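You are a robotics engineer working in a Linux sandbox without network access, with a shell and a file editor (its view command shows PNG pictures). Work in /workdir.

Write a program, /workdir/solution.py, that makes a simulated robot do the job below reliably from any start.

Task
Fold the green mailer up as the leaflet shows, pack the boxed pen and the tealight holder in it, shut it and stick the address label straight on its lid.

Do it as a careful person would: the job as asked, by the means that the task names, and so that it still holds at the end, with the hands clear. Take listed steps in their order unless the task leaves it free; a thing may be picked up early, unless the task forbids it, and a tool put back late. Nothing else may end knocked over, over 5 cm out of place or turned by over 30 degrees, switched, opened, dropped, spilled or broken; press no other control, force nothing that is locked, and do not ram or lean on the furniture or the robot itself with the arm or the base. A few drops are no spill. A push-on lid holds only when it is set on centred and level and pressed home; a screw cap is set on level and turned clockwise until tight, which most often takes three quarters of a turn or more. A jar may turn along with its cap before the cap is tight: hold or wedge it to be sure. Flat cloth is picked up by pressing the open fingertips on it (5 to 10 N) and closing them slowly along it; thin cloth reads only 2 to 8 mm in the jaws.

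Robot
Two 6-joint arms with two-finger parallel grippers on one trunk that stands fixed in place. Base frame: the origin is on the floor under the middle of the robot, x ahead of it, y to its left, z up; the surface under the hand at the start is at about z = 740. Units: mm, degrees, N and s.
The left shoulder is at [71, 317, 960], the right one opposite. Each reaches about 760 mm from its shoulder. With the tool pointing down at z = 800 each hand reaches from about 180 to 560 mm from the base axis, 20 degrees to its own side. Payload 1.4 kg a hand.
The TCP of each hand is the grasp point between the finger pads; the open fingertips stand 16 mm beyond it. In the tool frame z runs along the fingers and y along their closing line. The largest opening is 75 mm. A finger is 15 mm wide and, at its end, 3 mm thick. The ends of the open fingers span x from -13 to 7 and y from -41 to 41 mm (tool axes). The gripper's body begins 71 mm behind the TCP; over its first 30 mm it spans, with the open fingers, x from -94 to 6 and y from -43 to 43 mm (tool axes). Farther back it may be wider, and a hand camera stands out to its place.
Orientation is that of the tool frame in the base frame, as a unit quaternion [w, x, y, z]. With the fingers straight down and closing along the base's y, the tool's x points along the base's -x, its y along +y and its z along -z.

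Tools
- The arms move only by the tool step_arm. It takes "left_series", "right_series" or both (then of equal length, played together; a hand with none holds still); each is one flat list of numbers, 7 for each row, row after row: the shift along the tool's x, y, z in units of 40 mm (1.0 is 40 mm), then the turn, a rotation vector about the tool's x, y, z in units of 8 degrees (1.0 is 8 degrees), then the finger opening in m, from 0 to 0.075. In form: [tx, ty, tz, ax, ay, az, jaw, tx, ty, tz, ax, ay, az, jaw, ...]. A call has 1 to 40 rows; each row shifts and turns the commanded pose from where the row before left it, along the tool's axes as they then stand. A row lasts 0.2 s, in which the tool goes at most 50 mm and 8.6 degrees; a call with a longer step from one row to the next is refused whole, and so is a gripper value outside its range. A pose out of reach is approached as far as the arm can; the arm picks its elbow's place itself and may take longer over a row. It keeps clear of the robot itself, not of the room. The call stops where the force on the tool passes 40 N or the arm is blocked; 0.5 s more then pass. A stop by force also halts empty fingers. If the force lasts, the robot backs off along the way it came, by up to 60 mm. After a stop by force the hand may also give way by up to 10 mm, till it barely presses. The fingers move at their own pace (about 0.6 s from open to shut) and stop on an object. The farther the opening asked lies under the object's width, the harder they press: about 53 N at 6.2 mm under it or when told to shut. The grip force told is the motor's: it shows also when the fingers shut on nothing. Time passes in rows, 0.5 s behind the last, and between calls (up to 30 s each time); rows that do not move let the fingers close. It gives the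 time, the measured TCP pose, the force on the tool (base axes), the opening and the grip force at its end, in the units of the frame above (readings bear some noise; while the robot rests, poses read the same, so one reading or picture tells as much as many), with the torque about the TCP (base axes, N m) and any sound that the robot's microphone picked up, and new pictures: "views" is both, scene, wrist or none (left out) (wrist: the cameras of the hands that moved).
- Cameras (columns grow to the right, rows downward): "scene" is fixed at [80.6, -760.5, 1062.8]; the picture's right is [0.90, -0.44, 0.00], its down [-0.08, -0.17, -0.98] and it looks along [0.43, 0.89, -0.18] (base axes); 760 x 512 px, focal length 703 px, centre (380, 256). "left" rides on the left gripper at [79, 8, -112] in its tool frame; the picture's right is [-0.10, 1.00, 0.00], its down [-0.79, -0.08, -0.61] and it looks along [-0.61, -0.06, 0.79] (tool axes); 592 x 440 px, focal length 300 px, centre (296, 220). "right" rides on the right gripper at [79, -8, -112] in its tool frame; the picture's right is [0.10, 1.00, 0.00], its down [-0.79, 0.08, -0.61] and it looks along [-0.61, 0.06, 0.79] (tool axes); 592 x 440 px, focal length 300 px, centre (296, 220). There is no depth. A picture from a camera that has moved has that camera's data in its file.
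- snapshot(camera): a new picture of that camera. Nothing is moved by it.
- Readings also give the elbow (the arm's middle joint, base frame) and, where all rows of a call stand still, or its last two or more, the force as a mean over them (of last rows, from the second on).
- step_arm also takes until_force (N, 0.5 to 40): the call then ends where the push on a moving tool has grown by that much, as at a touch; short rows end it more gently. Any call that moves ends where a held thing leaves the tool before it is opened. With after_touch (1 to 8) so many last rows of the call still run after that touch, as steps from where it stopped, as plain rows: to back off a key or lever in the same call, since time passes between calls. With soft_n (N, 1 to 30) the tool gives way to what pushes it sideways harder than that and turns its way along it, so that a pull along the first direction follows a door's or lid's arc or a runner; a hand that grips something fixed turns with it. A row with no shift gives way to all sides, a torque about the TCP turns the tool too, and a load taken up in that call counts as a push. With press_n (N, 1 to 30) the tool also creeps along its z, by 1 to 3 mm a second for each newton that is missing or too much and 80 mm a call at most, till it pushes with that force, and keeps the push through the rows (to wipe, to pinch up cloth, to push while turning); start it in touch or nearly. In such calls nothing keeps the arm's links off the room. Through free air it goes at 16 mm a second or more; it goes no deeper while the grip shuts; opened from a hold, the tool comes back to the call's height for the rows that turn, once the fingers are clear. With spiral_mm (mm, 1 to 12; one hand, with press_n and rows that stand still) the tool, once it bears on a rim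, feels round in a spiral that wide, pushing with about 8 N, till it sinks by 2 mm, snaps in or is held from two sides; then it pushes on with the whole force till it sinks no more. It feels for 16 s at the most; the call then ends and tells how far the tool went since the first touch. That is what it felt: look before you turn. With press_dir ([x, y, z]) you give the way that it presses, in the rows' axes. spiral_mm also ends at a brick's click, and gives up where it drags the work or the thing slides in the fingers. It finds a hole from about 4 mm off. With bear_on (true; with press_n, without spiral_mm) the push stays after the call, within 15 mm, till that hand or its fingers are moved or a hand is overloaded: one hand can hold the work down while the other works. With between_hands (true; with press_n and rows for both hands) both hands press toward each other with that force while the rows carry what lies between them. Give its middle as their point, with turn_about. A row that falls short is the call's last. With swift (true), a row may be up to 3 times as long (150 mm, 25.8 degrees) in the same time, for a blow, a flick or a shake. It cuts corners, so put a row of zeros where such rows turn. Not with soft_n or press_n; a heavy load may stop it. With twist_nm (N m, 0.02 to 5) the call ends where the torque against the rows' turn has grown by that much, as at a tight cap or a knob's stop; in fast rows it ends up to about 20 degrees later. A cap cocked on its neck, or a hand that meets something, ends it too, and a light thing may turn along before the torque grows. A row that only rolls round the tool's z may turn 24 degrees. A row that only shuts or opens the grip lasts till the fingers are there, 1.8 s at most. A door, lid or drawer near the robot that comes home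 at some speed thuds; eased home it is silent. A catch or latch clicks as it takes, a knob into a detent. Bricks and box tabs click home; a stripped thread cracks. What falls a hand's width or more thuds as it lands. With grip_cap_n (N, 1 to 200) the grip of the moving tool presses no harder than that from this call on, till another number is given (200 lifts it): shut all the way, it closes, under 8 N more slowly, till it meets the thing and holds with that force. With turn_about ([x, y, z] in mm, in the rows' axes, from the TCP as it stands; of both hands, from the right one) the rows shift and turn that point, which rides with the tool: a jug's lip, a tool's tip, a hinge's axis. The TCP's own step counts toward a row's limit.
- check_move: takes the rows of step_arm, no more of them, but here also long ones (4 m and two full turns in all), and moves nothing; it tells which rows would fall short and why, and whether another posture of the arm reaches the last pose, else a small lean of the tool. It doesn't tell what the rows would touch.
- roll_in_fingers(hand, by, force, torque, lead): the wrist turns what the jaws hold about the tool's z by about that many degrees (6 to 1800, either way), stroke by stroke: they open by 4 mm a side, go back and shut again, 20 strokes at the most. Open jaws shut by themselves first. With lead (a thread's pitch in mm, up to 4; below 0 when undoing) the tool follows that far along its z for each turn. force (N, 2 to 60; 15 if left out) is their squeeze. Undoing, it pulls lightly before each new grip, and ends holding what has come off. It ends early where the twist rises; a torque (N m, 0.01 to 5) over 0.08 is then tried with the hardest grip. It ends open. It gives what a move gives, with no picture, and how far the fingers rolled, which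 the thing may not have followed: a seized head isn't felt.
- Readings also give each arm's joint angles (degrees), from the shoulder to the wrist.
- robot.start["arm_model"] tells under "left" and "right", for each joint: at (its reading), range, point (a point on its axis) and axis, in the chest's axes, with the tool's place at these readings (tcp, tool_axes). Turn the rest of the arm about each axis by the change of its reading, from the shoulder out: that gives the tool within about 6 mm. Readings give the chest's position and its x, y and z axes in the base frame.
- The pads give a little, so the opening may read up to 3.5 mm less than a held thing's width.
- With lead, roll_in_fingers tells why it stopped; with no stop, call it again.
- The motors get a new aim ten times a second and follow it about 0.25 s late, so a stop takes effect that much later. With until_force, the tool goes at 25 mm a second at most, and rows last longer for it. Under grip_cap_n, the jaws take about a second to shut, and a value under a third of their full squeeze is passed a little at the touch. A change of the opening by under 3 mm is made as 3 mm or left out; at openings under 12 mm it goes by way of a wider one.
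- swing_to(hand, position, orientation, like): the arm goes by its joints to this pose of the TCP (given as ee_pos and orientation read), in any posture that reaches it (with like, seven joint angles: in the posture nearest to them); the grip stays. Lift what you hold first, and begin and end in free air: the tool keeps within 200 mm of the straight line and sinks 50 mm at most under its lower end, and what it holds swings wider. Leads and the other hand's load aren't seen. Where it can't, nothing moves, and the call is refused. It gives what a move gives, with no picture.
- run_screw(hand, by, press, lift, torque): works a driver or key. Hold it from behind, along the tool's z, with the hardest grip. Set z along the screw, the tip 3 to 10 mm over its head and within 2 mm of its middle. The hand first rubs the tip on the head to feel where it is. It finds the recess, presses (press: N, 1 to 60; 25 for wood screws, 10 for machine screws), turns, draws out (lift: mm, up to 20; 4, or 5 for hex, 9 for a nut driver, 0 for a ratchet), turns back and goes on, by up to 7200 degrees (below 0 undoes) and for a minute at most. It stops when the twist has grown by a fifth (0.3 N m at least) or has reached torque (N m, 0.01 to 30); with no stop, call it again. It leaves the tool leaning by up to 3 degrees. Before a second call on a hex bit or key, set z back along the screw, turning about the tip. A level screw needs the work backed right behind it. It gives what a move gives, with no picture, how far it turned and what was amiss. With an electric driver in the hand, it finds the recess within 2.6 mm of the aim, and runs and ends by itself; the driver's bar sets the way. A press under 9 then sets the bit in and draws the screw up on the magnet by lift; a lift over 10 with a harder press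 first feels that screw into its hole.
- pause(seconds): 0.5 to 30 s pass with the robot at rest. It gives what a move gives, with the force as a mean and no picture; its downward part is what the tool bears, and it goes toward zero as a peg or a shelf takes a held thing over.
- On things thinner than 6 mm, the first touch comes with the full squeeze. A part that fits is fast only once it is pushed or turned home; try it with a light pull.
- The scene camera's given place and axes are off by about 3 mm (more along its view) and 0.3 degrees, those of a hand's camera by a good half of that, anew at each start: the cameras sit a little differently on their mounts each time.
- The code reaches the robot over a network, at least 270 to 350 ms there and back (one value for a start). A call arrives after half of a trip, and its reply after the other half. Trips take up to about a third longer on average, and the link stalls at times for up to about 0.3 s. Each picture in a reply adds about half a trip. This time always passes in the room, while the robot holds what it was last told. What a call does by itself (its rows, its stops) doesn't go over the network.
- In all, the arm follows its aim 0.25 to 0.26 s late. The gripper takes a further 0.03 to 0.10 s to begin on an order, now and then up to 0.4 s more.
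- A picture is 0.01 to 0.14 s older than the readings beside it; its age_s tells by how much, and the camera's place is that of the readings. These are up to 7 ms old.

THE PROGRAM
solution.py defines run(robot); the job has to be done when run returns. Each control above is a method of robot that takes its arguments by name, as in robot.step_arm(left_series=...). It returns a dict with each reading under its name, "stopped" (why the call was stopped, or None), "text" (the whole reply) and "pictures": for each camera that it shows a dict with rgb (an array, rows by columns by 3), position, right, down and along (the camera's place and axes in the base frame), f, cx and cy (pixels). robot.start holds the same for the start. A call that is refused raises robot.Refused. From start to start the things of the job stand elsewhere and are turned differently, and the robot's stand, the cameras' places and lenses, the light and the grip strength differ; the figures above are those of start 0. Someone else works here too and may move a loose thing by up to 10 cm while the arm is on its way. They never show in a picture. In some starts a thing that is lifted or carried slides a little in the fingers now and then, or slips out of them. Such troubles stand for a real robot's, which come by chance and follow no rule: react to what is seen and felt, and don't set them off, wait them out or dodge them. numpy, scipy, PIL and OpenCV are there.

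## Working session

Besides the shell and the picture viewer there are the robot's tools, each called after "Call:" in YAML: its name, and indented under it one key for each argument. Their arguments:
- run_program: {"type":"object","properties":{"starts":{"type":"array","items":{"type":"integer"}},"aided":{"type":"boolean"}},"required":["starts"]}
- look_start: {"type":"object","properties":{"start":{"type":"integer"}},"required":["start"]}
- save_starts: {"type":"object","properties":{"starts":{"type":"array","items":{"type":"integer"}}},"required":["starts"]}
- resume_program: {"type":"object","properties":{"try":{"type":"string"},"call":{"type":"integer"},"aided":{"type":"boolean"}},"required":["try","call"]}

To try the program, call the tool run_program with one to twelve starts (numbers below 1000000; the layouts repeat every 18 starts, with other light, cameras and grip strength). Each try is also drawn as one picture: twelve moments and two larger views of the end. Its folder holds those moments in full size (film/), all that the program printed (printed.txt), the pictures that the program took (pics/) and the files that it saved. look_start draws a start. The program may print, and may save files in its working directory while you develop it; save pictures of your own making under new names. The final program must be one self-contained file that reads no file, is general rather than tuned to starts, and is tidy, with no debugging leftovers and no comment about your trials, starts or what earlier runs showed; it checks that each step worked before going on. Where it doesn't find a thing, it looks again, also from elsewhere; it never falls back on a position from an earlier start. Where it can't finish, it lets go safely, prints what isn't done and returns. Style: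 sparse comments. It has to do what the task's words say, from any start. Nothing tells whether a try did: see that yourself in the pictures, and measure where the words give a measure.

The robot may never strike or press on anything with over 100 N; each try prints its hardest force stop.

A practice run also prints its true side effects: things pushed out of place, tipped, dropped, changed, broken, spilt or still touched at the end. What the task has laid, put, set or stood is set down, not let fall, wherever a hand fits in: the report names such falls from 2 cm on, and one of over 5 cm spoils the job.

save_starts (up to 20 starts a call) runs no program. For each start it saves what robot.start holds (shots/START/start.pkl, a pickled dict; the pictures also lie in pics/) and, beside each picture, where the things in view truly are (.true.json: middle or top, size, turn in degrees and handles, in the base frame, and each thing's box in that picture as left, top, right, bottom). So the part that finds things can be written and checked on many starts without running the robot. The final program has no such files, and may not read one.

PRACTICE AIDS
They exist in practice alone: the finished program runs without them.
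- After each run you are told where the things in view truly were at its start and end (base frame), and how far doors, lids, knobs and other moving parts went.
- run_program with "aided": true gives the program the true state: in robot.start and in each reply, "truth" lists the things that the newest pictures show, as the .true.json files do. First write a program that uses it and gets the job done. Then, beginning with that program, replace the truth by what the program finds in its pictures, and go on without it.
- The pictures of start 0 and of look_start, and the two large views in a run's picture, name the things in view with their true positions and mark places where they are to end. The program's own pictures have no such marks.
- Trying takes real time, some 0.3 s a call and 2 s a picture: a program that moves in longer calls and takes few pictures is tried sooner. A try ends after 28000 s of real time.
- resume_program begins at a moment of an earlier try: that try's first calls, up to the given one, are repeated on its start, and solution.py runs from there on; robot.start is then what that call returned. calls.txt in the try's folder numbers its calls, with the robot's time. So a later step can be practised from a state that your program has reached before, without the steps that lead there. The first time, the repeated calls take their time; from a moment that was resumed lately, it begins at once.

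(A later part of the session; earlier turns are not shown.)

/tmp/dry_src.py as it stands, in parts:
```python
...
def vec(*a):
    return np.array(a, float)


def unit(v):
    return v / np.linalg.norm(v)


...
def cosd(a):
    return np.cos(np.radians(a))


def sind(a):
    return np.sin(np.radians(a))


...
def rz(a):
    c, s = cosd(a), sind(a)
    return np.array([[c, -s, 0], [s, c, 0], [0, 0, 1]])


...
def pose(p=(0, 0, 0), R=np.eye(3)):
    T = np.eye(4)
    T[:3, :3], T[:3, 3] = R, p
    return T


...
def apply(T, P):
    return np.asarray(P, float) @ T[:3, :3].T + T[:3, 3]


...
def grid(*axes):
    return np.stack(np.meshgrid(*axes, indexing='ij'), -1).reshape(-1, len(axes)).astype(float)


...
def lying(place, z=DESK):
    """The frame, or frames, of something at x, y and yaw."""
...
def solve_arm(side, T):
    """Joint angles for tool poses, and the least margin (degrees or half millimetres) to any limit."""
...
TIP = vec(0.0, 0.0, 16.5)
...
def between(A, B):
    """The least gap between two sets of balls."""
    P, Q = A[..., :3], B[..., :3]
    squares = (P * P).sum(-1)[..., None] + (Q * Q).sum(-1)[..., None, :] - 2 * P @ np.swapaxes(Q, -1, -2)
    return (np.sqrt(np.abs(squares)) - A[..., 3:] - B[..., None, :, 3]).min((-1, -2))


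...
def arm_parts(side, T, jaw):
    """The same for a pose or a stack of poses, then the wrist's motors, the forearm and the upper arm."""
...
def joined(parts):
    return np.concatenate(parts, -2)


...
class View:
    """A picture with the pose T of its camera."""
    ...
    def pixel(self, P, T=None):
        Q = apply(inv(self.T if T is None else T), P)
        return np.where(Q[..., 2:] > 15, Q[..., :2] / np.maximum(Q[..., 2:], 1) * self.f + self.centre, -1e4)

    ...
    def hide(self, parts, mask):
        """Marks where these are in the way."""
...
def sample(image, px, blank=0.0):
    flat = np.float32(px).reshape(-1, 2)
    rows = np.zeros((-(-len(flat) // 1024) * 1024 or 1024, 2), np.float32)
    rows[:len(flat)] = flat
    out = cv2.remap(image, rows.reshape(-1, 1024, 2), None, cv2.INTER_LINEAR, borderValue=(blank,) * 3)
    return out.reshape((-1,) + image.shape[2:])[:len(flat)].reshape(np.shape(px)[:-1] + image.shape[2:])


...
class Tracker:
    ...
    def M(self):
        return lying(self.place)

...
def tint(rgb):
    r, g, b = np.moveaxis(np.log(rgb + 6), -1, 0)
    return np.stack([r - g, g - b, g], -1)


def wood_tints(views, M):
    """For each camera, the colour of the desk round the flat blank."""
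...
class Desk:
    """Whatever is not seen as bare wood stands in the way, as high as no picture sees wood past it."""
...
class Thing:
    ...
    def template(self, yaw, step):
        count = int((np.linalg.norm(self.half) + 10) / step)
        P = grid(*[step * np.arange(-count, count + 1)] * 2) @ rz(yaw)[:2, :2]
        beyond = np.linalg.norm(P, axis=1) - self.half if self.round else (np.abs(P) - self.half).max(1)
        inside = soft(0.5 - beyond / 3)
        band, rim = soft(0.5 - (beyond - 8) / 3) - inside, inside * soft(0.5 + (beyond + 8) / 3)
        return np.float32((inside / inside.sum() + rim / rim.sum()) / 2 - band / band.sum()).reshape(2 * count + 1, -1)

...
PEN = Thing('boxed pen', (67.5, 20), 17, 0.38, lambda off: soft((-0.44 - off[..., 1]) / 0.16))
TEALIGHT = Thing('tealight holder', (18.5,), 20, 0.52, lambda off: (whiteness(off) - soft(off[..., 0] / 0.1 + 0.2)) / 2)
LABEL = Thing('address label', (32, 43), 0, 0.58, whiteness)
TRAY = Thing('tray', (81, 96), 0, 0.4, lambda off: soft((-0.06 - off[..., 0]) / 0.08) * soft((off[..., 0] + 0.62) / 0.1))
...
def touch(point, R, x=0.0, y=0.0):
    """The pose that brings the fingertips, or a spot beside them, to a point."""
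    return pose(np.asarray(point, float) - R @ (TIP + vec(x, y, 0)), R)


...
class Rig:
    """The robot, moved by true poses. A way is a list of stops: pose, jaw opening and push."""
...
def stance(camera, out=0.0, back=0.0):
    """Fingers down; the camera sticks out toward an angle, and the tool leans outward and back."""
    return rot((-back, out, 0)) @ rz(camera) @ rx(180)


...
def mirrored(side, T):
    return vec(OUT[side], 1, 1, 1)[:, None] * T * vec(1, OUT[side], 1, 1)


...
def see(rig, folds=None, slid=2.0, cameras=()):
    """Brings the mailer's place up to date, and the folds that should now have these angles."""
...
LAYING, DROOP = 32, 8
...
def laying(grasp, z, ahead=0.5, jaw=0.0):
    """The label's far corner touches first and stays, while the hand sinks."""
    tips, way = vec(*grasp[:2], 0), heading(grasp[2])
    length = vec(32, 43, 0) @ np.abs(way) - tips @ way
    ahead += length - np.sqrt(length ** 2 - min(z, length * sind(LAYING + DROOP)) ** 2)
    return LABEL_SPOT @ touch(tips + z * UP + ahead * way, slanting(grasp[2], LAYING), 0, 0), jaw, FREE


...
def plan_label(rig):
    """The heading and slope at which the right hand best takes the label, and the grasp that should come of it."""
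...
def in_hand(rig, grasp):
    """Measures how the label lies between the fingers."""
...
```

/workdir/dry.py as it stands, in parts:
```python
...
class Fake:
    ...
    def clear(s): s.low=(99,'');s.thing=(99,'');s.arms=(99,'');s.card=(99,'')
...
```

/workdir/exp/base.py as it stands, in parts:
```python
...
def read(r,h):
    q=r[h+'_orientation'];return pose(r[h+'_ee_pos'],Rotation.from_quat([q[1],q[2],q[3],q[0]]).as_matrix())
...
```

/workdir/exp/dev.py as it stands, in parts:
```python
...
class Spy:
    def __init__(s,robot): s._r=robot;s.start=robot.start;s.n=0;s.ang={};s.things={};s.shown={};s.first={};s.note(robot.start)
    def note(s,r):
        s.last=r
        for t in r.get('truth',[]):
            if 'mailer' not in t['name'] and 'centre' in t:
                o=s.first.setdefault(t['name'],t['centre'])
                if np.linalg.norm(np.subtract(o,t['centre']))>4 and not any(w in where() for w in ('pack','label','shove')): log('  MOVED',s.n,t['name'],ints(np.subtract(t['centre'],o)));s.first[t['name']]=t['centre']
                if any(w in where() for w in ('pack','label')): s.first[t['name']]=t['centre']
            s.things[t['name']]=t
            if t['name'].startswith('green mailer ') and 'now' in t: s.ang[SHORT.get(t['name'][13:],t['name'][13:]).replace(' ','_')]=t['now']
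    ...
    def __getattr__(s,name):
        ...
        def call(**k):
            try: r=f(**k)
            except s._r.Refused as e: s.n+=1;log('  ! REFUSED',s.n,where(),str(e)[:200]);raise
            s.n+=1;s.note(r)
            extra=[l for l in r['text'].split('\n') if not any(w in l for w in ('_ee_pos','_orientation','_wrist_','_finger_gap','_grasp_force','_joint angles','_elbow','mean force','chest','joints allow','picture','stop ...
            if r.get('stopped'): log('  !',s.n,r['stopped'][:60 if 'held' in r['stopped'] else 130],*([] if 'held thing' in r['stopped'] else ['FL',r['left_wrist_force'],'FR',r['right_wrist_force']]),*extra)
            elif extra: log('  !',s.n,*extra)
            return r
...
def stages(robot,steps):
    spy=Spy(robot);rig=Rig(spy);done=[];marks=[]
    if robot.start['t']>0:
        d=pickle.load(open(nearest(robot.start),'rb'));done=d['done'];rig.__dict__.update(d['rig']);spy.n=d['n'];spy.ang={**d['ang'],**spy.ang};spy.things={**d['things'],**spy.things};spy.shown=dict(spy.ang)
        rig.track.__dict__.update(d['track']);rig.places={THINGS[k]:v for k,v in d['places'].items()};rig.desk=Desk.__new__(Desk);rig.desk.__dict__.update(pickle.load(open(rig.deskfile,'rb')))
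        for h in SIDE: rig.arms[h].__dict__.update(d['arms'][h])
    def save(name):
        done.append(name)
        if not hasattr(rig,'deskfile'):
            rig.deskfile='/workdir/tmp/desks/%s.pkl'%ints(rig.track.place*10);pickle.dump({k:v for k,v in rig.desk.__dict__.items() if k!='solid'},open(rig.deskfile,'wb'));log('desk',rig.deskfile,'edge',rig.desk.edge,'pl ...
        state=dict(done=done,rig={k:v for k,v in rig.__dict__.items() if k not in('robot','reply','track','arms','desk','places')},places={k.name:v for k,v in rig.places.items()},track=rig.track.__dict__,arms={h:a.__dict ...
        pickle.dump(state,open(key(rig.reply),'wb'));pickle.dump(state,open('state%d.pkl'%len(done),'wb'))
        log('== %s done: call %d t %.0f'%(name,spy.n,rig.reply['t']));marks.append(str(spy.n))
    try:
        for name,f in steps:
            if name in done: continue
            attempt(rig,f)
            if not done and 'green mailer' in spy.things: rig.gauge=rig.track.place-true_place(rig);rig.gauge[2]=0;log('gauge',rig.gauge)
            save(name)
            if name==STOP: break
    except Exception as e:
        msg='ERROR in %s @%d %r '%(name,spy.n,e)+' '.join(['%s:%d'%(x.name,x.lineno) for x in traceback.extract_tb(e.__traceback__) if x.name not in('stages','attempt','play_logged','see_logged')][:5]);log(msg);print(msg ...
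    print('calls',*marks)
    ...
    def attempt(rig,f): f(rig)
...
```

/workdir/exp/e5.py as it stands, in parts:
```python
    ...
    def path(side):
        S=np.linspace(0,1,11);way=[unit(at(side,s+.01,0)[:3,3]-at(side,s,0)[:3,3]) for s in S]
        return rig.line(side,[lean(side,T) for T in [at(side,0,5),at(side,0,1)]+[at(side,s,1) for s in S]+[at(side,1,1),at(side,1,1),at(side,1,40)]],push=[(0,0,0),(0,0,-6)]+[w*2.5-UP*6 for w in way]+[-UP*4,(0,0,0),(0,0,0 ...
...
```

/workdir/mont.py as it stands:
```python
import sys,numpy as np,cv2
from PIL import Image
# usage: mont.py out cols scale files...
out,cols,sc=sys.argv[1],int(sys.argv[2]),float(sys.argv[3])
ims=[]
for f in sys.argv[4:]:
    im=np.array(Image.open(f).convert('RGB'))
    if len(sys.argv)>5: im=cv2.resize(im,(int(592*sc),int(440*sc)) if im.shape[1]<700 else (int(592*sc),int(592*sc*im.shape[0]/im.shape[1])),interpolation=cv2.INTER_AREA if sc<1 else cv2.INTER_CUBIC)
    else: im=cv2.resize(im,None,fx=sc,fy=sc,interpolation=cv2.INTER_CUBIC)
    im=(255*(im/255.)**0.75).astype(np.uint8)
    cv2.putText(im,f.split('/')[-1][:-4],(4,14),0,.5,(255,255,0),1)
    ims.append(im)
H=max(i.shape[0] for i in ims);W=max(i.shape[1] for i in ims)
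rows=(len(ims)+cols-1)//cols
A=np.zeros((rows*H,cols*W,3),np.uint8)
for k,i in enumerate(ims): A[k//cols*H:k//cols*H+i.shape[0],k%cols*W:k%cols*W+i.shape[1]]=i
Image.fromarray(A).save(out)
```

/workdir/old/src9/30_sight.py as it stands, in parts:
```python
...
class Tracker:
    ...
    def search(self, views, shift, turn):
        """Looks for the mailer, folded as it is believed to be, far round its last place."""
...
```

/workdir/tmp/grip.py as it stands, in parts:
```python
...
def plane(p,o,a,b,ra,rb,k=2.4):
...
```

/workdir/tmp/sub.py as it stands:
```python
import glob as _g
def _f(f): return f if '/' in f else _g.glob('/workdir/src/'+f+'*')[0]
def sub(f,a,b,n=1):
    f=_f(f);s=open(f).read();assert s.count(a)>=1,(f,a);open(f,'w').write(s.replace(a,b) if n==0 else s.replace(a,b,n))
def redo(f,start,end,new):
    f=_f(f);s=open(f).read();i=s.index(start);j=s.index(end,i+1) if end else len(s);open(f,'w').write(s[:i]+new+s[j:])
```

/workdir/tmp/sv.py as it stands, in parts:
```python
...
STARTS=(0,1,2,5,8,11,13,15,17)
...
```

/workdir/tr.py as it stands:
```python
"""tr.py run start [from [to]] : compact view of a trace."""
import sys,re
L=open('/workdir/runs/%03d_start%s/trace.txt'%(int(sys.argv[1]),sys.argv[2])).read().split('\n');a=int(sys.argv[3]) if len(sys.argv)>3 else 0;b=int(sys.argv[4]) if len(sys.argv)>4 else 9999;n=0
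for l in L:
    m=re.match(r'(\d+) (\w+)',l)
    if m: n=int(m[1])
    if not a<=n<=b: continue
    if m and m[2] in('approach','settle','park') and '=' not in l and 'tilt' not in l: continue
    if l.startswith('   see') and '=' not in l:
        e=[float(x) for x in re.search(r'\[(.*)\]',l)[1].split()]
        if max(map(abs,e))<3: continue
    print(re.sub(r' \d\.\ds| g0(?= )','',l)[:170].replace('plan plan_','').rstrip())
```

View /tmp/m.png

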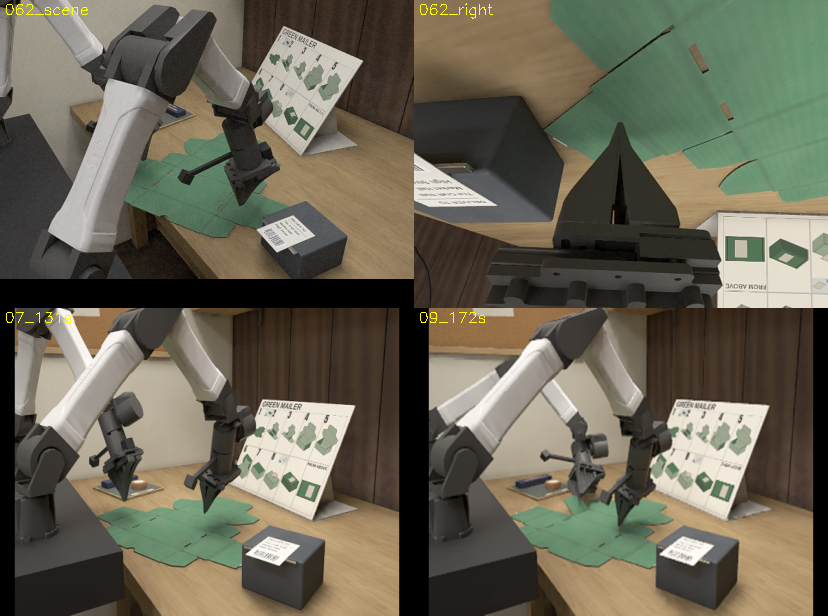

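```bash
cd /workdir && echo == 3; python3 tr.py 84 3 191 | cut -c1-150; echo == 4; python3 tr.py 84 4 189 | cut -c1-150; echo == 7; python3 tr.py 84 7 209 | cut -c1-150; grep -h "MOVED" runs/084_start[134579]/trace.txt
```

```text
== 3
191 pack:1822 L e 0,0,0 F -2,-2,-4 g68 dM -2,1,0  pen(1,32,12 y-3 t0) tea(0,-17,13 y-30 t0)
   see pack:1823 err [ 1.6 -2.1 -0.4] Rt=80/84 Ri=99/94
== pack the tealight holder done: call 191 t 583
   plan relocate:1687 left 5.7 393,73,-85
   plan relocate:1687 left 2.0 381,83,-82
   plan relocate:1687 right 6.3 386,-54,-92
   plan relocate:1687 right 4.7 380,-40,-90
   see approach:1280 err [ 1.6  0.9 -0.7] Rt=80/84 Ri=99/94
194 close_lid:1894 R e 0,-1,2 F 1,-2,1 g30 dM -2,-1,1
195 close_lid:1895 R e -1,0,2 F 1,-3,0 g2 dM -1,-1,1 lid=0
196 hem:1881 L e 0,0,0 F -2,4,-1 dM -1,-1,1
197 hem:1883 L e -6,7,6 F -2,-3,1 dM -1,-3,1 Lw=-24
198 hem:1883 L e 4,-5,0 F -1,-1,0 g47 dM 0,-3,1 Lw=15
  MOVED 199 boxed pen 4,-1,1
199 hem:1883 L e -2,1,1 F -1,-2,1 g40 dM 1,-2,1
200 hem:1883 L e -4,5,1 F -3,3,0 g2 dM 1,-4,1 Lw=3
ERROR in shut the lid @200 Failed('the left hand has not got the folded wing') close_lid:1898 hem:1884 check_hold:1126

== 4
189 pack:1822 L e 0,2,0 F 1,0,-1 g68 dM -2,-1,0  pen(-3,36,12 y0 t0) tea(-2,-22,13 y-53 t0)
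== pack the tealight holder done: call 189 t 563
   plan relocate:1687 left 5.6 393,73,-85
   plan relocate:1687 left 1.8 382,84,-83
   plan relocate:1687 right 8.3 393,26,-82
   plan relocate:1687 right 5.3 360,27,-80
   see approach:1280 err [2.  3.7 0.3]
192 close_lid:1894 R e 2,1,0 F 1,4,0 g30 dM -2,-4,0
193 close_lid:1895 R e 2,0,-2 F 3,-11,0 g2 dM -1,-5,0
194 hem:1881 L e 1,0,0 F 1,-1,0 dM -1,-5,0
195 hem:1883 L e 0,0,-1 F -1,1,-1 dM -1,-5,0 Lw=-23
196 hem:1883 L e 4,-6,-2 F -2,2,-1 g47 dM 1,-4,0 Lw=-18
  MOVED 197 boxed pen 15,-6,1
  MOVED 197 tealight holder 15,-2,0
197 hem:1883 L e -2,-5,-2 F -4,-2,0 g40 dM 14,-9,-2 Lw=-23
198 hem:1883 L e 1,0,0 F -1,2,-1 dM 13,-8,-2 Lw=-18
ERROR in shut the lid @198 Failed('the left hand has not got the folded wing') close_lid:1898 hem:1884 check_hold:1126

== 7
209 pack:1822 L e 1,1,1 F 0,-1,-1 g68 dM -2,4,0  pen(3,32,12 y177 t0) tea(3,-11,23 y-142 t23)
   see pack:1823 err [ 2.7 -4.2  0. ]
== pack the tealight holder done: call 209 t 599
   plan relocate:1687 left 4.2 384,85,-83
   plan relocate:1687 left 1.8 384,85,-83
   plan relocate:1687 right 5.4 393,-54,-92
   plan relocate:1687 right 4.7 380,-40,-90
  ! 210 stops so far: 1
  ! 211 stops so far: 1
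  ! 212 stops so far: 1
212 close_lid:1894 R e -1,1,0 F 1,-3,0 g30 dM -2,1,0
  ! 213 stops so far: 1
213 close_lid:1895 R e 0,1,0 F 0,-4,0 g2 dM -1,2,0 lid=-1
  ! 214 stops so far: 1
214 hem:1881 L e -1,0,0 F 2,-1,0 dM -1,2,0
  ! 215 stops so far: 1
215 hem:1883 L e 0,-1,-1 F -3,2,-1 dM 0,2,0
  MOVED 216 boxed pen -5,0,1
  MOVED 216 tealight holder -5,-2,0
  ! 216 stops so far: 1
216 hem:1883 L e 0,-1,-2 F -5,3,1 g47 dM -7,0,2 Lw=53
  MOVED 217 boxed pen 5,0,0
  MOVED 217 tealight holder 4,2,0
  ! 217 stops so far: 1
217 hem:1883 L e 1,-2,-1 F -1,-2,-1 g40 dM -2,1,0 Lw=144
  ! 218 stops so far: 1
218 hem:1883 L e -1,0,-1 F -1,1,0 g7 dM -2,0,1 Lw=172
  ! 219 stops so far: 1
219 close_lid:1900 R e 0,0,0 F -1,-6,0 g26 dM -1,-1,2
   see close_lid:1902 err [ 4.1 -2.1 -1.3]
  ! 220 stops so far: 1
220 hem:1881 R e 0,0,0 F 0,-1,0 dM -4,2,1
  ! 221 stops so far: 1
221 hem:1883 R e 0,-1,-1 F 1,5,2 dM -3,2,1
  MOVED 222 tealight holder -4,-2,-1
  ! 222 stops so far: 1
222 hem:1883 R e 1,-1,-3 F 3,3,1 g47 dM -8,2,0 Rw=58
  ! 223 stops so far: 1
223 hem:1883 R e -1,-2,0 F 3,-5,0 g40 dM -6,1,1 Rw=148
  ! 224 stops so far: 1
224 hem:1883 R e 0,-2,0 F 0,2,1 g8 dM -6,1,1 Rw=172
  MOVED 225 tealight holder 4,-2,1
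  ! 225 stops so far: 1
225 close_lid:1905 R e 1,-1,0 F -1,-8,0 g28 dM -4,1,2 Rw=92
   see close_lid:1906 err [ 4.4 -2.8 -1.5] Lt=76/80
  MOVED 226 boxed pen 3,-5,-1
  MOVED 226 tealight holder 2,-4,-1
  ! 226 stops so far: 1
226 close_lid:1907 L e 0,-6,0 F -2,2,7 g7 dM -3,-1,2 back=91 lid=45
   see close_lid:1908 err [ 2.  -3.4  0.2] Lt=76/80
  ! 227 stops so far: 1
   see approach:1280 err [ 1.4 -1.3  0.2] Lt=76/80
  ! 228 stops so far: 1
228 close_lid:1911 R e 1,1,0 F -2,4,2 g75 dM -1,1,0
  ! 229 stops so far: 1
229 close_lid:1915 R e 1,-3,-13 F 1,-1,6 g75 L e -2,-9,-7 F 0,0,5 g7 dM 1,2,0 lid=52 tuck=38
  ! 230 stops so far: 1
230 close_lid:1915 R e 6,4,-13 F -1,-5,4 g75 L e 2,-13,-8 F -2,4,0 g7 dM 1,1,0 tuck=95
  ! 231 stops so far: 1
231 close_lid:1915 R e 9,9,-1 F 3,-11,0 g53 L e 3,-14,-6 F 0,5,5 g7 dM 3,-1,2 lid=50 tuck=125
  MOVED 232 boxed pen 4,1,0
  ! 232 stops so far: 1
232 close_lid:1915 R e 4,-2,2 F 0,2,2 g42 L e 1,-7,-4 F 1,-3,5 g7 dM 3,0,2 tuck=114
  MOVED 233 boxed pen 5,1,0
  MOVED 233 tealight holder 7,2,0
  ! 233 stops so far: 1
233 close_lid:1916 L e 0,-1,1 F 2,0,-3 g29 dM 8,3,1 Lw=103 lid=48 tuck=112
  ! 234 stops so far: 1
234 close_lid:1918 R e 1,-2,-5 F -2,2,3 g42 dM 8,3,1 lid=66 tuck=107
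  ! 235 stops so far: 1
235 close_lid:1918 R e 2,-1,0 F 2,-1,7 g41 dM 9,4,1 lid=72
  MOVED 236 tealight holder -1,0,-9
  ! 236 stops so far: 1
236 close_lid:1919 R e 1,0,-1 F -3,3,-1 g63 dM 9,4,0 lid=59 tuck=105
   see close_lid:1920 err [ 2.4 -3.8  0.1] Lt=76/80 Lw=164/103
  ! 238 stops so far: 1
  ! 239 stops so far: 1
   see approach:1280 err [ 2.4 -3.3 -0. ] Lt=76/80 Lw=164/103
  MOVED 240 boxed pen -8,-8,0
  MOVED 240 tealight holder -8,-8,0
  ! 240 stops so far: 1
240 close_lid:1926 R e 6,-4,-12 F 0,2,12 dM -11,-6,1 lid=91 tuck=88
  ! 241 stops so far: 1
241 close_lid:1927 R e 6,-4,-4 F 5,-6,22 dM -11,-6,1
  ! 242 stops so far: 1
242 close_lid:1928 R e 2,1,0 F 2,-3,-3 dM -11,-6,1
   see close_lid:1929 err [ 3.3 -4.5 -0.4] Lt=76/80 Lw=165/103 lid=86/91
ERROR in shut the lid @243 Failed('the lid did not stay shut') close_lid:1931

  MOVED 46 address label 1,-6,0
  MOVED 46 label feeder 0,-9,0
  MOVED 176 boxed pen 2,1,110
  MOVED 177 boxed pen 119,-310,-19
  MOVED 178 boxed pen 1,0,-71
  MOVED 182 boxed pen 3,0,-21
  MOVED 183 boxed pen 1,0,-5
  MOVED 186 boxed pen 19,1,0
  MOVED 191 tealight holder 0,0,111
  MOVED 192 tealight holder 9,-271,-17
  MOVED 193 tealight holder 0,0,-72
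  MOVED 196 tealight holder -1,1,-28
  MOVED 165 boxed pen -1,0,109
  MOVED 166 boxed pen -71,-317,-20
  MOVED 167 boxed pen 1,4,-77
  MOVED 171 boxed pen 3,-1,-13
  MOVED 172 boxed pen 2,1,-5
  MOVED 175 boxed pen 15,1,0
  MOVED 183 tealight holder 1,-1,111
  MOVED 184 tealight holder -34,-253,-19
  MOVED 185 tealight holder 1,0,-73
  MOVED 189 tealight holder 0,1,-25
  MOVED 199 boxed pen 4,-1,1
  MOVED 163 boxed pen -2,-1,110
  MOVED 164 boxed pen 67,-408,-15
  MOVED 165 boxed pen 1,2,-73
  MOVED 169 boxed pen 3,0,-23
  MOVED 170 boxed pen 1,1,-5
  MOVED 173 boxed pen 21,1,0
  MOVED 181 tealight holder -3,-1,110
  MOVED 182 tealight holder 79,-333,-15
  MOVED 183 tealight holder -1,1,-73
  MOVED 187 tealight holder -2,3,-27
  MOVED 197 boxed pen 15,-6,1
  MOVED 197 tealight holder 15,-2,0
  MOVED 57 address label 0,-5,0
  MOVED 57 label feeder 0,-7,0
  MOVED 58 address label 1,-13,0
  MOVED 58 label feeder 4,-20,0
  MOVED 108 boxed pen -44,18,0
  MOVED 108 tealight holder -23,33,0
  MOVED 169 order board -31,24,0
  MOVED 184 boxed pen 0,0,111
  MOVED 185 boxed pen 34,-333,-23
  MOVED 186 boxed pen 0,0,-73
  MOVED 190 boxed pen 4,-2,-16
  MOVED 191 boxed pen 2,1,-4
  MOVED 194 boxed pen 15,0,-1
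  MOVED 200 tealight holder 0,2,111
  MOVED 201 tealight holder 48,-419,-17
  MOVED 202 tealight holder 1,3,-71
  MOVED 206 tealight holder -1,0,-29
  MOVED 172 boxed pen -3,1,108
  MOVED 173 boxed pen -79,-203,-19
  MOVED 174 boxed pen 1,4,-69
  MOVED 178 boxed pen 4,-2,-21
  MOVED 179 boxed pen 2,0,-5
  MOVED 182 boxed pen 17,1,0
  MOVED 201 tealight holder 1,1,109
  MOVED 202 tealight holder -158,-280,-18
  MOVED 203 tealight holder -1,3,-73
  MOVED 207 tealight holder 4,-4,-14
  MOVED 216 boxed pen -5,0,1
  MOVED 216 tealight holder -5,-2,0
  MOVED 217 boxed pen 5,0,0
  MOVED 217 tealight holder 4,2,0
  MOVED 222 tealight holder -4,-2,-1
  MOVED 225 tealight holder 4,-2,1
  MOVED 226 boxed pen 3,-5,-1
  MOVED 226 tealight holder 2,-4,-1
  MOVED 232 boxed pen 4,1,0
  MOVED 233 boxed pen 5,1,0
  MOVED 233 tealight holder 7,2,0
  MOVED 236 tealight holder -1,0,-9
  MOVED 240 boxed pen -8,-8,0
  MOVED 240 tealight holder -8,-8,0
  MOVED 178 boxed pen 14,-8,0
  MOVED 189 boxed pen -4,-1,100
  MOVED 190 boxed pen -244,-312,-12
  MOVED 192 boxed pen -2,1,-73
  MOVED 195 boxed pen 4,-1,2
  MOVED 196 boxed pen 3,-2,-16
  MOVED 197 boxed pen 3,1,-7
  MOVED 200 boxed pen 13,1,0
  MOVED 208 tealight holder 1,-2,109
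  MOVED 209 tealight holder -185,-374,-13
  MOVED 210 tealight holder 0,2,-75
  MOVED 213 tealight holder 0,0,-27
  MOVED 222 tealight holder -4,-1,0
  MOVED 224 tealight holder 5,0,0
  MOVED 227 boxed pen 3,-3,1
  MOVED 228 boxed pen -4,-1,0
  MOVED 228 tealight holder -3,-3,0
  MOVED 231 tealight holder 5,-3,0
  MOVED 232 boxed pen 6,-3,-1
  MOVED 232 tealight holder 2,-6,0
  MOVED 239 boxed pen 6,2,0
  MOVED 239 tealight holder 7,2,0
  MOVED 241 boxed pen 4,1,0
  MOVED 242 boxed pen -2,-4,0
  MOVED 246 boxed pen -9,-8,0
  MOVED 246 tealight holder -7,-10,0
  MOVED 270 address label 3,0,11
  MOVED 271 address label -5,-6,60
  MOVED 272 address label 11,407,-19
  MOVED 274 address label -2,-1,-12
```

```bash
cd /workdir && python3 - <<'EOF'
exec(open('tmp/sub.py').read())
f='/workdir/exp/dev.py'
sub(f,"'picture','stopped'))","'picture','stopped','stops so far'))")
sub(f,"if 'mailer' not in t['name'] and 'centre' in t:","if 'mailer' not in t['name'] and 'centre' in t and (s.stage<5 or t['name'] in('order board','label feeder')):")
sub(f,"s._r=robot;","s._r=robot;s.stage=0;")
sub(f,"            attempt(rig,f)\n","            spy.stage=len(done);attempt(rig,f)\n")
sub('/workdir/tr.py',"    if not a<=n<=b: continue","    if not a<=n<=b or 'stops so far' in l or 'MOVED' in l and n>160 and ('pen' in l or 'tea' in l or 'address' in l): continue\n    l=re.sub(r' [LR][ti]=\\d+/\\d+','',l)")
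EOF
echo == 5; python3 tr.py 84 5 53 62 | cut -c1-140; python3 tr.py 84 5 102 110 | cut -c1-140; grep -E "plan_wall" runs/084_start5/trace.txt | head -4;  echo == 7; python3 tr.py 84 7 182 208 | cut -c1-150; echo == 9;  python3 tr.py 84 9 266 | cut -c1-150
```

```text
== 5
53 take_ear:1435 L e -2,-2,1 F 0,0,1 g2 dM 7,-2,0
54 take_ear:1438 R e -1,0,0 F 0,1,-2 dM 7,-2,0
56 turn_wall:1446 L e -23,-23,-4 F -23,3,22 g2 dM 14,-17,0 Lbe=29 back=49
  MOVED 57 address label 0,-5,0
  MOVED 57 label feeder 0,-7,0
57 turn_wall:1446 L e -11,15,-5 F -6,0,9 g2 dM 22,7,-11 Lbe=13 back=92
  MOVED 58 address label 1,-13,0
  MOVED 58 label feeder 4,-20,0
58 turn_wall:1446 L e -11,7,-4 F -8,2,16 g2 dM 3,-8,-9 Lbe=-36 Lw=-63 back=144 lid=15
59 raise_back:1471 L e -4,-1,-3 F -4,-4,2 g2 dM -11,-4,-8 tilt 10 Lbe=-4 Lw=-45 Lfe=3 back=73 Lo=5 lid=11 Lt=3
   see raise_back:1472 err [-6.1  1.8 -0. ] Lbe=-25/-4 Lw=1/-45 Lo=0/5 lid=0/11
   wall:1406 left 14.7 507,-33,-70
   wall:1410 left 9.3 367,67,-85
   wall:1406 right 26.7 427,-234,-80
   wall:1410 right 37.0 373,-200,-110
60 carry:1460 L e -2,-2,-2 F -1,-3,0 g2 dM 103,-14,-1 tilt 9 Lbe=-8 Lw=-39 lid=2 Li=2
   see carry:1462 err [-5.8  3.4  0.8] Lbe=-25/-8 Lw=0/-39 Lo=0/4
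61 let_go:1001 L e 0,0,-1 F 0,-2,0 g30 dM -7,-4,-6 Lw=-31 Lfe=1 back=68 Lo=0 Lt=1
   see raise_back:1476 err [-5.7  4.2 -0.2] Lw=-3/-31 Rt=-4/0
== raise the back wall done: call 61 t 202
   wall:1406 left 2.3 527,46,-88
   wall:1410 left 6.3 354,53,-88
   wall:1406 right 2.7 486,73,-85
   wall:1410 right 114.4 354,-207,-108
62 drag:1309 L e 0,1,0 F 0,2,-1 dM 6,-4,0
   see drag:1310 err [-6.   3.5 -0.1] Lw=-2/-31 Rt=-4/0
105 first_side:1646 L e -4,3,3 F -5,5,2 g45 dM 2,-3,0
106 first_side:1647 L e 0,-1,0 F -1,-2,1 g2 dM 2,-4,0 Lbe=0 back=63
107 first_side:1649 L e -1,-1,1 F 0,-3,1 g2 dM 3,-4,1 tilt 1 back=79
  MOVED 108 boxed pen -44,18,0
  MOVED 108 tealight holder -23,33,0
108 carry:1460 L e 2,0,1 F -2,2,3 g2 dM -97,47,9
109 first_side:1652 L e -2,0,0 F -5,3,4 g2 dM 5,-4,1 tilt 1 back=84
   see first_side:1654 err [-3.5  3.5  0.1]
110 approach:1279 R e -1,1,-1 F 0,-6,1 dM 4,-3,0 tilt 1
   see approach:1280 err [-2.9  3.8  0.2]
   plan plan_wall:1406 left 2.5 347,20,-62
   plan plan_wall:1410 left 3.7 433,-20,-58
   plan plan_wall:1406 right 3.8 273,80,-92
   plan plan_wall:1410 right 4.0 460,67,-135
== 7
182 pack:1820 L e 1,0,0 F 1,0,-3 dM -3,3,0  pen(3,33,12 y177 t0) tea(-257,178,19 y-145 t0)
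   see pack:1823 err [ 3.  -4.2 -0.1]
== pack the pen done: call 182 t 541
183 take:1783 L e -1,-2,0 F 0,-2,0 g75 dM -3,4,0
184 take:1790 L e 0,-1,0 F 1,0,0 g75 dM -3,4,0
185 let_go:1001 L e -2,-2,-1 F 1,-6,-2 g75 dM -3,4,0
186 take:1783 L e 0,-1,-1 F 0,-1,0 g75 dM -3,4,0
187 take:1790 L e -1,0,0 F -1,0,2 g75 dM -3,4,0
188 let_go:1001 L e 1,-1,-1 F -1,-1,-1 g75 dM -3,4,0
189 take:1783 L e 1,0,0 F -1,0,0 g75 dM -3,4,0
190 take:1790 L e 0,-1,-1 F 0,0,1 g75 dM -3,4,0
191 let_go:1001 L e 1,0,-1 F 0,0,-2 g75 dM -3,4,0
192 take:1783 L e 0,0,0 F -1,2,0 g75 dM -3,4,0
193 take:1790 L e 1,-2,0 F 0,-1,3 g75 dM -3,4,0
194 let_go:1001 L e 1,-2,-2 F 0,4,-1 g75 dM -3,4,0
195 take:1783 L e 1,-2,-1 F 0,1,0 g75 dM -3,4,0
196 take:1790 L e 0,-1,-1 F 0,-1,1 g75 dM -3,4,0
199 take:1793 L e 0,0,2 F 0,0,1 g75 dM -3,4,0
200 take:1794 L e 0,-2,0 F 0,1,0 g54 dM -3,4,0
201 take:1796 L e 1,-1,-1 F 0,-2,-4 g54 dM -3,4,0
   see approach:1280 err [ 3.2 -3.5 -0. ]
203 pack:1811 L e -2,-2,-1 F 1,-1,1 g54 dM -3,4,0  pen(3,33,12 y177 t0) tea(-2,-14,37 y-138 t1)
207 pack:1814 L e 2,1,9 F -2,-2,9 g54 dM -2,4,0  pen(3,32,12 y177 t0) tea(3,-11,23 y-142 t24)
208 pack:1816 L e 2,2,5 F -1,0,2 g68 dM -2,4,0  pen(3,32,12 y177 t0) tea(3,-11,23 y-142 t23)
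== 9
== turn the box done: call 266 t 808
267 take_label:2002 R e 0,1,1 F 0,3,-1 g34 dM -2,1,0  lab(291,-299,75 y-26 t0)
268 take_label:2010 R e -1,0,0 F -1,1,0 g34 dM -2,1,0  lab(291,-299,75 y-26 t0)
269 take_label:2012 R e -2,3,1 F -5,0,3 g34 dM -2,1,0  lab(291,-299,75 y-26 t0)
270 take_label:2013 R e 1,2,5 F -3,0,4 dM -2,1,0  lab(293,-297,86 y-25 t0)
271 take_label:2014 R e 0,-1,0 F 0,0,-2 dM -2,1,0  lab(294,-305,146 y-40 t51)
272 stick_label:2035 R e -2,1,0 F 3,-4,-1 dM -2,1,0  lab(24,1,127 y-4 t39)
   see approach:1280 err [ 1.3 -3.  -0.5] Lw=166/103
274 stick_label:2038 R e -1,0,-1 F -4,6,-1 dM -1,3,1  lab(23,-2,115 y-4 t39)
ERROR in stick on the label @278 Failed('the label is not in the hand') stick_label:2040 in_hand:2026
```

```bash
cd /workdir && rm -f /tmp/m.png && ls runs/084_start4/film | tail -2; ls runs/084_start9/pics | tail -4; ls runs/084_start1/pics | tail -4; ls runs/084_start5/pics | tail -4; python3 - <<'EOF'
import cv2,glob
im=cv2.imread('/workdir/runs/084_start4/film.png');print(im.shape)
EOF
```

```text
10_522s.png
11_600s.png
292_scene.json
292_scene.png
297_left.json
297_left.png
217_left.json
217_left.png
217_scene.json
217_scene.png
226_left.json
226_left.png
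226_scene.json
226_scene.png
(1000, 1280, 3)
```

```bash
cd /workdir && ls runs/084_start7/pics | grep png | sed -n '/^19[0-9]/p;/^20[0-9]/p' | tr '\n' ' '; ls runs/084_start9/pics | grep png | tail -5 | tr '\n' ' '; grep -nE "^(18[34]|19[56])\b" runs/084_start7/calls.txt | cut -c1-150
```

```text
190_left.png 190_scene.png 199_left.png 199_scene.png 200_left.png 201_left.png 203_left.png 204_left.png 206_left.png 207_left.png 209_left.png 286_right.png 286_scene.png 292_left.png 292_scene.png 297_left.png 183:183 547.9 s step_arm
184:184 549.7 s step_arm
195:195 569.4 s step_arm
196:196 571.2 s step_arm
```

```bash
cd /workdir && rm -f /tmp/m.png && python3 mont.py /tmp/m.png 3 0.72 runs/084_start1/pics/217_left.png runs/084_start5/pics/226_left.png runs/084_start7/pics/200_left.png runs/084_start7/pics/201_left.png runs/084_start9/pics/292_left.png runs/084_start9/pics/297_left.png
```

```text
(no output)
```

View /tmp/m.png

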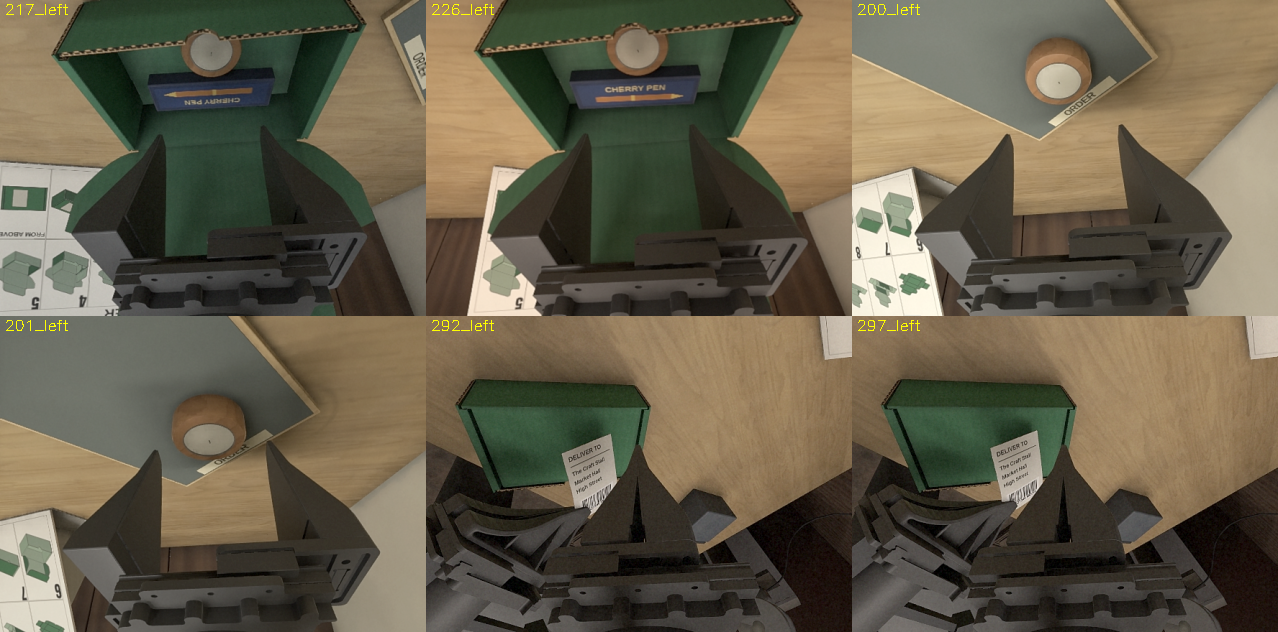

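```bash
cd /workdir && cat > tmp/tea.py <<'EOF'
import sys,os,pickle,json,glob,re as _re
src='\n\n'.join(open('/workdir/src/'+f).read() for f in sorted(os.listdir('/workdir/src')) if f.endswith('.py'));exec(src)
np.set_printoptions(precision=2,suppress=True,linewidth=200)
def load(path):
    j=json.load(open(path[:-4]+'.json'));j=j.get('camera',j);rgb=cv2.imread(path)[...,::-1]
    return j,rgb
if __name__=='__main__':
    j,rgb=load('runs/084_start1/pics/217_left.png');print(j.keys())
    for run,pic,(cx,cy),r in ((1,217,(294,71),29),(5,226,(294,67),30),(7,200,(291,112),29),(7,201,(290,170),32)):
        wood=pickle.load(open(_re.search(r'desk (\S+)',open(f'runs/084_start{run}/trace.txt').read())[1],'rb'))['wood']['left']
        j,rgb=load(f'runs/084_start{run}/pics/{pic}_left.png');off=tint(cv2.GaussianBlur(rgb.astype(np.float32),(0,0),.7))-wood
        print(run,pic,'wood',wood,'centre',off[cy-8:cy+8,cx-8:cx+8].mean((0,1)),'ring',off[cy-3:cy+3,cx+r+3:cx+r+6].mean((0,1)),off[cy-3:cy+3,cx-r-6:cx-r-3].mean((0,1)),'tray',off[30:50,150:170].mean((0,1)))
EOF
python3 tmp/tea.py
```

```text
dict_keys(['position', 'right', 'down', 'along', 'f', 'cx', 'cy', 'age_s'])
1 217 wood [0.18 0.33 4.74] centre [-0.15 -0.19 -0.21] ring [ 0.13  0.07 -0.7 ] [ 0.12  0.06 -0.58] tray [-0.64  0.08 -0.72]
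5 226 wood [0.27 0.42 4.89] centre [-0.14 -0.21 -0.27] ring [ 0.13  0.03 -0.73] [ 0.14  0.02 -0.61] tray [-0.62  0.09 -0.82]
7 200 wood [0.19 0.38 4.95] centre [-0.14 -0.2   0.17] ring [ 0.17  0.1  -0.69] [-0.12 -0.21  0.17] tray [-0.23 -0.27 -0.23]
7 201 wood [0.19 0.38 4.95] centre [-0.13 -0.2  -0.18] ring [ 0.02 -0.08 -0.79] [ 0.12  0.01 -0.8 ] tray [-0.23 -0.27 -0.42]
```

```bash
cd /workdir && cat > /tmp/t.py <<'EOF'
exec(open('tmp/tea.py').read().split("if __name__")[0])
def wood(run,cam): return pickle.load(open(_re.search(r'desk (\S+)',open(f'runs/{run}/trace.txt').read())[1],'rb'))['wood'][cam]
j,rgb=load('runs/084_start9/pics/297_left.png');off=tint(cv2.GaussianBlur(rgb.astype(np.float32),(0,0),.7))-wood('084_start9','left')
print('label in hand',np.percentile(off[185:235,205:245].reshape(-1,3),[30,70],axis=0),'wood',np.median(off[20:60,300:400],(0,1)),'finger',np.median(off[230:260,270:285],(0,1)))
exec(open('/workdir/tmp/sv.py').read())
for s in STARTS:
    rig,views,th=load(s);W=wood_tints(views,rig.track.M);q=th['address label'];F=lying((*(vec(*q['centre'][:2])+rig.gauge[:2]),q['yaw']),815)
    A=[];B=[]
    for v in views:
        off=tint(v.rgb)-W[v.name]
        for out,P in ((A,grid([-22,-10,10,22],[-30,-10,10,30],[0])),(B,grid([-45,45],[10,40,70],[0]))):
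            px=v.pixel(apply(F,P))
            if (sample(v.clear,px)>.99).all(): o=sample(off,px);out.append(np.percentile(o[:,2]-o[:,1],70))
    print(s,'label',np.array(A),'feeder',np.array(B))
EOF
python3 /tmp/t.py; cat tmp/sv.py
```

```text
label in hand [[-0.17 -0.28  0.13]
 [-0.15 -0.26  0.35]] wood [-0.01 -0.02  0.16] finger [-0.07 -0.12 -1.14]
0 label [0.9 0.8 0.9 0.9] feeder [-0.1  0.1 -0.1 -0.  -0.1 -0.1]
1 label [0.9 0.9] feeder []
2 label [1. 1. 1.] feeder [ 0.  -0.1 -0.1]
5 label [ 1.  -1.   0.9  0.7  0.8  0.9] feeder [ 0.1 -0.1 -0.1 -0.1 -0.1]
8 label [0.9 0.8 0.9 0.8] feeder [-0.  -0.2]
11 label [1.  0.9 0.9 0.8 0.9] feeder [-0.  -0.1 -0.1]
13 label [0.9 0.8 0.9] feeder [-0.  -0.1]
15 label [1.  0.6 0.7] feeder [-0.  -0.1 -0.2]
17 label [0.9 1.  0.9 0.9 0.9 0.9] feeder [-0.1 -0.   0.  -0.   0.  -0.1]
import sys,pickle;sys.path.insert(0,'/workdir')
from solution import *
STARTS=(0,1,2,5,8,11,13,15,17)
def load(s,run='074'):
    d=pickle.load(open('/workdir/runs/%s_start%d/survey.pkl'%(run,s),'rb'))
    class R: start=d['log'][0]
    rig=Rig(R);rig.track.__dict__.update(d['track']);views=[]
    for r in d['log']: rig.reply=r;views+=rig.views()
    m=d['things']['green mailer'];rig.gauge=np.r_[rig.track.place[:2]-m['centre'][:2],0]
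    return rig,views,d['things']
```

```bash
cd /workdir && cat > /tmp/t.py <<'EOF'
exec(open('tmp/tea.py').read().split("if __name__")[0])
grasp=vec(-18,-35,69);M=lying((428,79,-47))
R=M@laying(grasp,65)[0];T=R@pose(TIP);across,ahead=T[:3,0],cosd(DROOP)*T[:3,2]-sind(DROOP)*T[:3,1]*np.sign(T[2,1]);plane=pose(T[:3,3],np.c_[across,ahead,np.cross(across,ahead)])
P=apply(plane@lying((*(rz(grasp[2])@-vec(*grasp[:2],0))[:2],grasp[2]),0),grid(np.linspace(-45,45,7),np.linspace(-56,56,9),[0]))
mount=pose((79,8,-112),np.c_[(-.1,1,0),(-.79,-.08,-.61),(-.61,-.06,.79)]);rp=arm_parts('right',R,0);res=[]
for u,v,z,cam,out,back in itertools.product((-45,-30,-15),(20,35,50,65,80),(170,185,200),(60,77,95,110),(5,17,30),(-15,4,20)):
    L=M@mirrored('left',touch((u,v,z),stance(cam,out,back)));C=L@mount
    V=View.__new__(View);V.T=C;V.f=300;V.centre=vec(296,220);m=np.ones((440,592),np.float32);lp=arm_parts('left',L,0);V.hide(lp[:3],m);V.hide(rp,m)
    vis=sample(m,V.pixel(P)).mean();ray=C[:3,3]-P.mean(0)
    res.append((vis,u,v,z,cam,out,back,abs(unit(ray)@plane[:3,2]),np.linalg.norm(ray),solve_arm('left',L)[1],between(joined(lp),joined(rp))))
res=np.array(res);np.set_printoptions(precision=2)
print(res[(res[:,1:7]==(-45,80,185,77,17,4)).all(1)])
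ok=res[(res[:,9]>14)&(res[:,10]>30)&(res[:,7]>.75)];k=np.argsort(-(ok[:,0]+ok[:,7]*.3-ok[:,8]/2000));print(ok[k[:8]])
EOF
python3 /tmp/t.py
```

```text
[[  0.62 -45.    80.   185.    77.    17.     4.     0.65 247.65  20.1   58.27]]
[[  0.64 -30.    20.   200.    95.     5.   -15.     0.81 236.68  15.56  36.26]
 [  0.6  -45.    20.   200.    95.     5.   -15.     0.84 237.38  15.79  45.86]
 [  0.6  -45.    20.   185.    77.     5.   -15.     0.78 220.64  17.23  45.83]
 [  0.57 -45.    20.   185.    95.     5.   -15.     0.85 222.91  15.79  34.62]
 [  0.58 -45.    20.   170.    77.     5.   -15.     0.78 206.23  20.62  36.69]
 [  0.52 -45.    35.   185.    77.     5.   -15.     0.78 225.11  17.45  46.3 ]
 [  0.51 -45.    35.   170.    77.     5.   -15.     0.78 211.01  20.85  38.19]
 [  0.45 -45.    50.   185.    77.     5.   -15.     0.78 230.48  17.56  47.19]]
```

```bash
cd /workdir && cat sees.py | head -30; cat > tmp/lab.py <<'EOF'
exec(open('tmp/tea.py').read().split("if __name__")[0])
def logged(run):
    f=open(f'runs/{run}/sees.pkl','rb');out=[]
    while True:
        try: out.append(pickle.load(f))
        except EOFError: return out
def rebuild(run,d):
    r=dict(d['reply']);r['pictures']={c:{**p,'rgb':cv2.imdecode(p['rgb'],1)} for c,p in r['pictures'].items()}
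    class R: start=r
    rig=Rig(R);rig.track.__dict__.update(copy.deepcopy(d['track']));rig.places={t:d['places'][t.name] for t in (PEN,TEALIGHT,LABEL,TRAY)}
    rig.desk=Desk.__new__(Desk);rig.desk.__dict__.update(pickle.load(open(_re.search(r'desk (\S+)',open(f'runs/{run}/trace.txt').read())[1],'rb')));rig.snap=lambda *a:rig.views();return rig
EOF
cat > /tmp/t.py <<'EOF'
exec(open('tmp/lab.py').read())
tiles=[]
for run in ('084_start9','082_start0'):
    d=[d for d in logged(run) if 'approach' in d['where']][-1];rig=rebuild(run,d);see(rig);grasp=plan_label(rig)[1]
    pv=plan_view;plans=[]
    def plan_view(*a): p=pv(*a);plans.append(p);return p
    LABEL.least=0
    print(run,grasp,in_hand(rig,grasp));plan_view=pv
    V=[v for v in rig.views() if v.name=='left'][0];tiles.append(np.hstack([np.uint8(V.rgb[...,::-1]*(0.4+0.6*V.clear[...,None])),cv2.cvtColor(cv2.resize(np.uint8(plans[-1]*255),(440,440)),cv2.COLOR_GRAY2BGR)]))
    p=cv2.morphologyEx(plans[-1],cv2.MORPH_CLOSE,np.ones((19,19)));print(max(cv2.filter2D(p,-1,LABEL.template(y,.75),borderType=0).max() for y in range(-180,0,2)))
cv2.imwrite('/tmp/m.png',cv2.resize(np.vstack(tiles),None,fx=.7,fy=.7))
EOF
rm -f /tmp/m.png; python3 /tmp/t.py
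```

```text
"""sees.py [-p] run_start[:call]... : replays the logged looks offline; -p draws them to /tmp/m.png"""
import sys,pickle,os,time,glob
src='\n\n'.join(open('/workdir/src/'+f).read() for f in sorted(os.listdir('/workdir/src')) if f.endswith('.py'));open('/tmp/see_src.py','w').write(src)
exec(compile(src,'/tmp/see_src.py','exec'))
np.set_printoptions(precision=0,suppress=True,linewidth=200)
ABBR=lambda n:n if '_' not in n else ''.join(w[0] for w in n.split('_')).capitalize()
THINGS={t.name:t for t in (PEN,TEALIGHT,LABEL,TRAY)}
def records(d):
    with open('/workdir/runs/%s/sees.pkl'%d,'rb') as f:
        while True:
            try: yield pickle.load(f)
            except EOFError: return
class NoRobot:
    def __init__(s,r): s.start=r
    def snapshot(s,camera): return {'pictures':{}}
def restore(e):
    r=dict(e['reply']);r['pictures']={c:{**p,'rgb':cv2.imdecode(p['rgb'],1)} for c,p in r['pictures'].items()}
    rig=Rig(NoRobot(r));rig.track.__dict__.update(copy.deepcopy(e['track']));rig.places={THINGS[k]:v for k,v in e.get('places',{}).items()};keep=rig.views;rig.seen=[]
    def views():
        if not rig.seen: rig.seen=keep()
        return rig.seen
    rig.views=views;return rig
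def draw(v,rig,e):
    im=np.uint8(np.clip(v.rgb[...,::-1]*(0.6+0.4*v.screened[...,None])*1.25,0,255)).copy();E=Outline(v,panel_frames(rig.track.base,rig.track.x[ANGLES]));m,f=E.measure(np.full(len(E.P),2.5))
    for p,g,l in zip(E.px,f,E.line): cv2.circle(im,tuple(np.int32(p+.5)),2 if l else 1,(255,255,0) if g else (0,0,255),-1)
    cv2.putText(im,'%d %s %.2f'%(e['n'],v.name,rig.track.share),(5,20),0,.6,(0,255,255),2);return cv2.resize(im,(592,440)) if v.name!='scene' else im[30:470,84:676]
def check(arg,P=False,ALL=False):
    d,_,ns=arg.partition(':');r,s=d.split('_');d='%03d_start%s'%(int(r),s);ns=[int(n) for n in ns.split(',')] if ns else None;out=[];tiles=[];bad=cnt=0;t0=time.process_time()
    for e in records(d):
        if ns and e['n'] not in ns or e['true'] is None: continue
084_start9 [-17.83 -35.29  69.  ] [-13.88 -32.4   68.5 ]
0.5150071
082_start0 [-17.83 -35.29  69.  ] [-19.41 -36.84  74.5 ]
0.5522216
```

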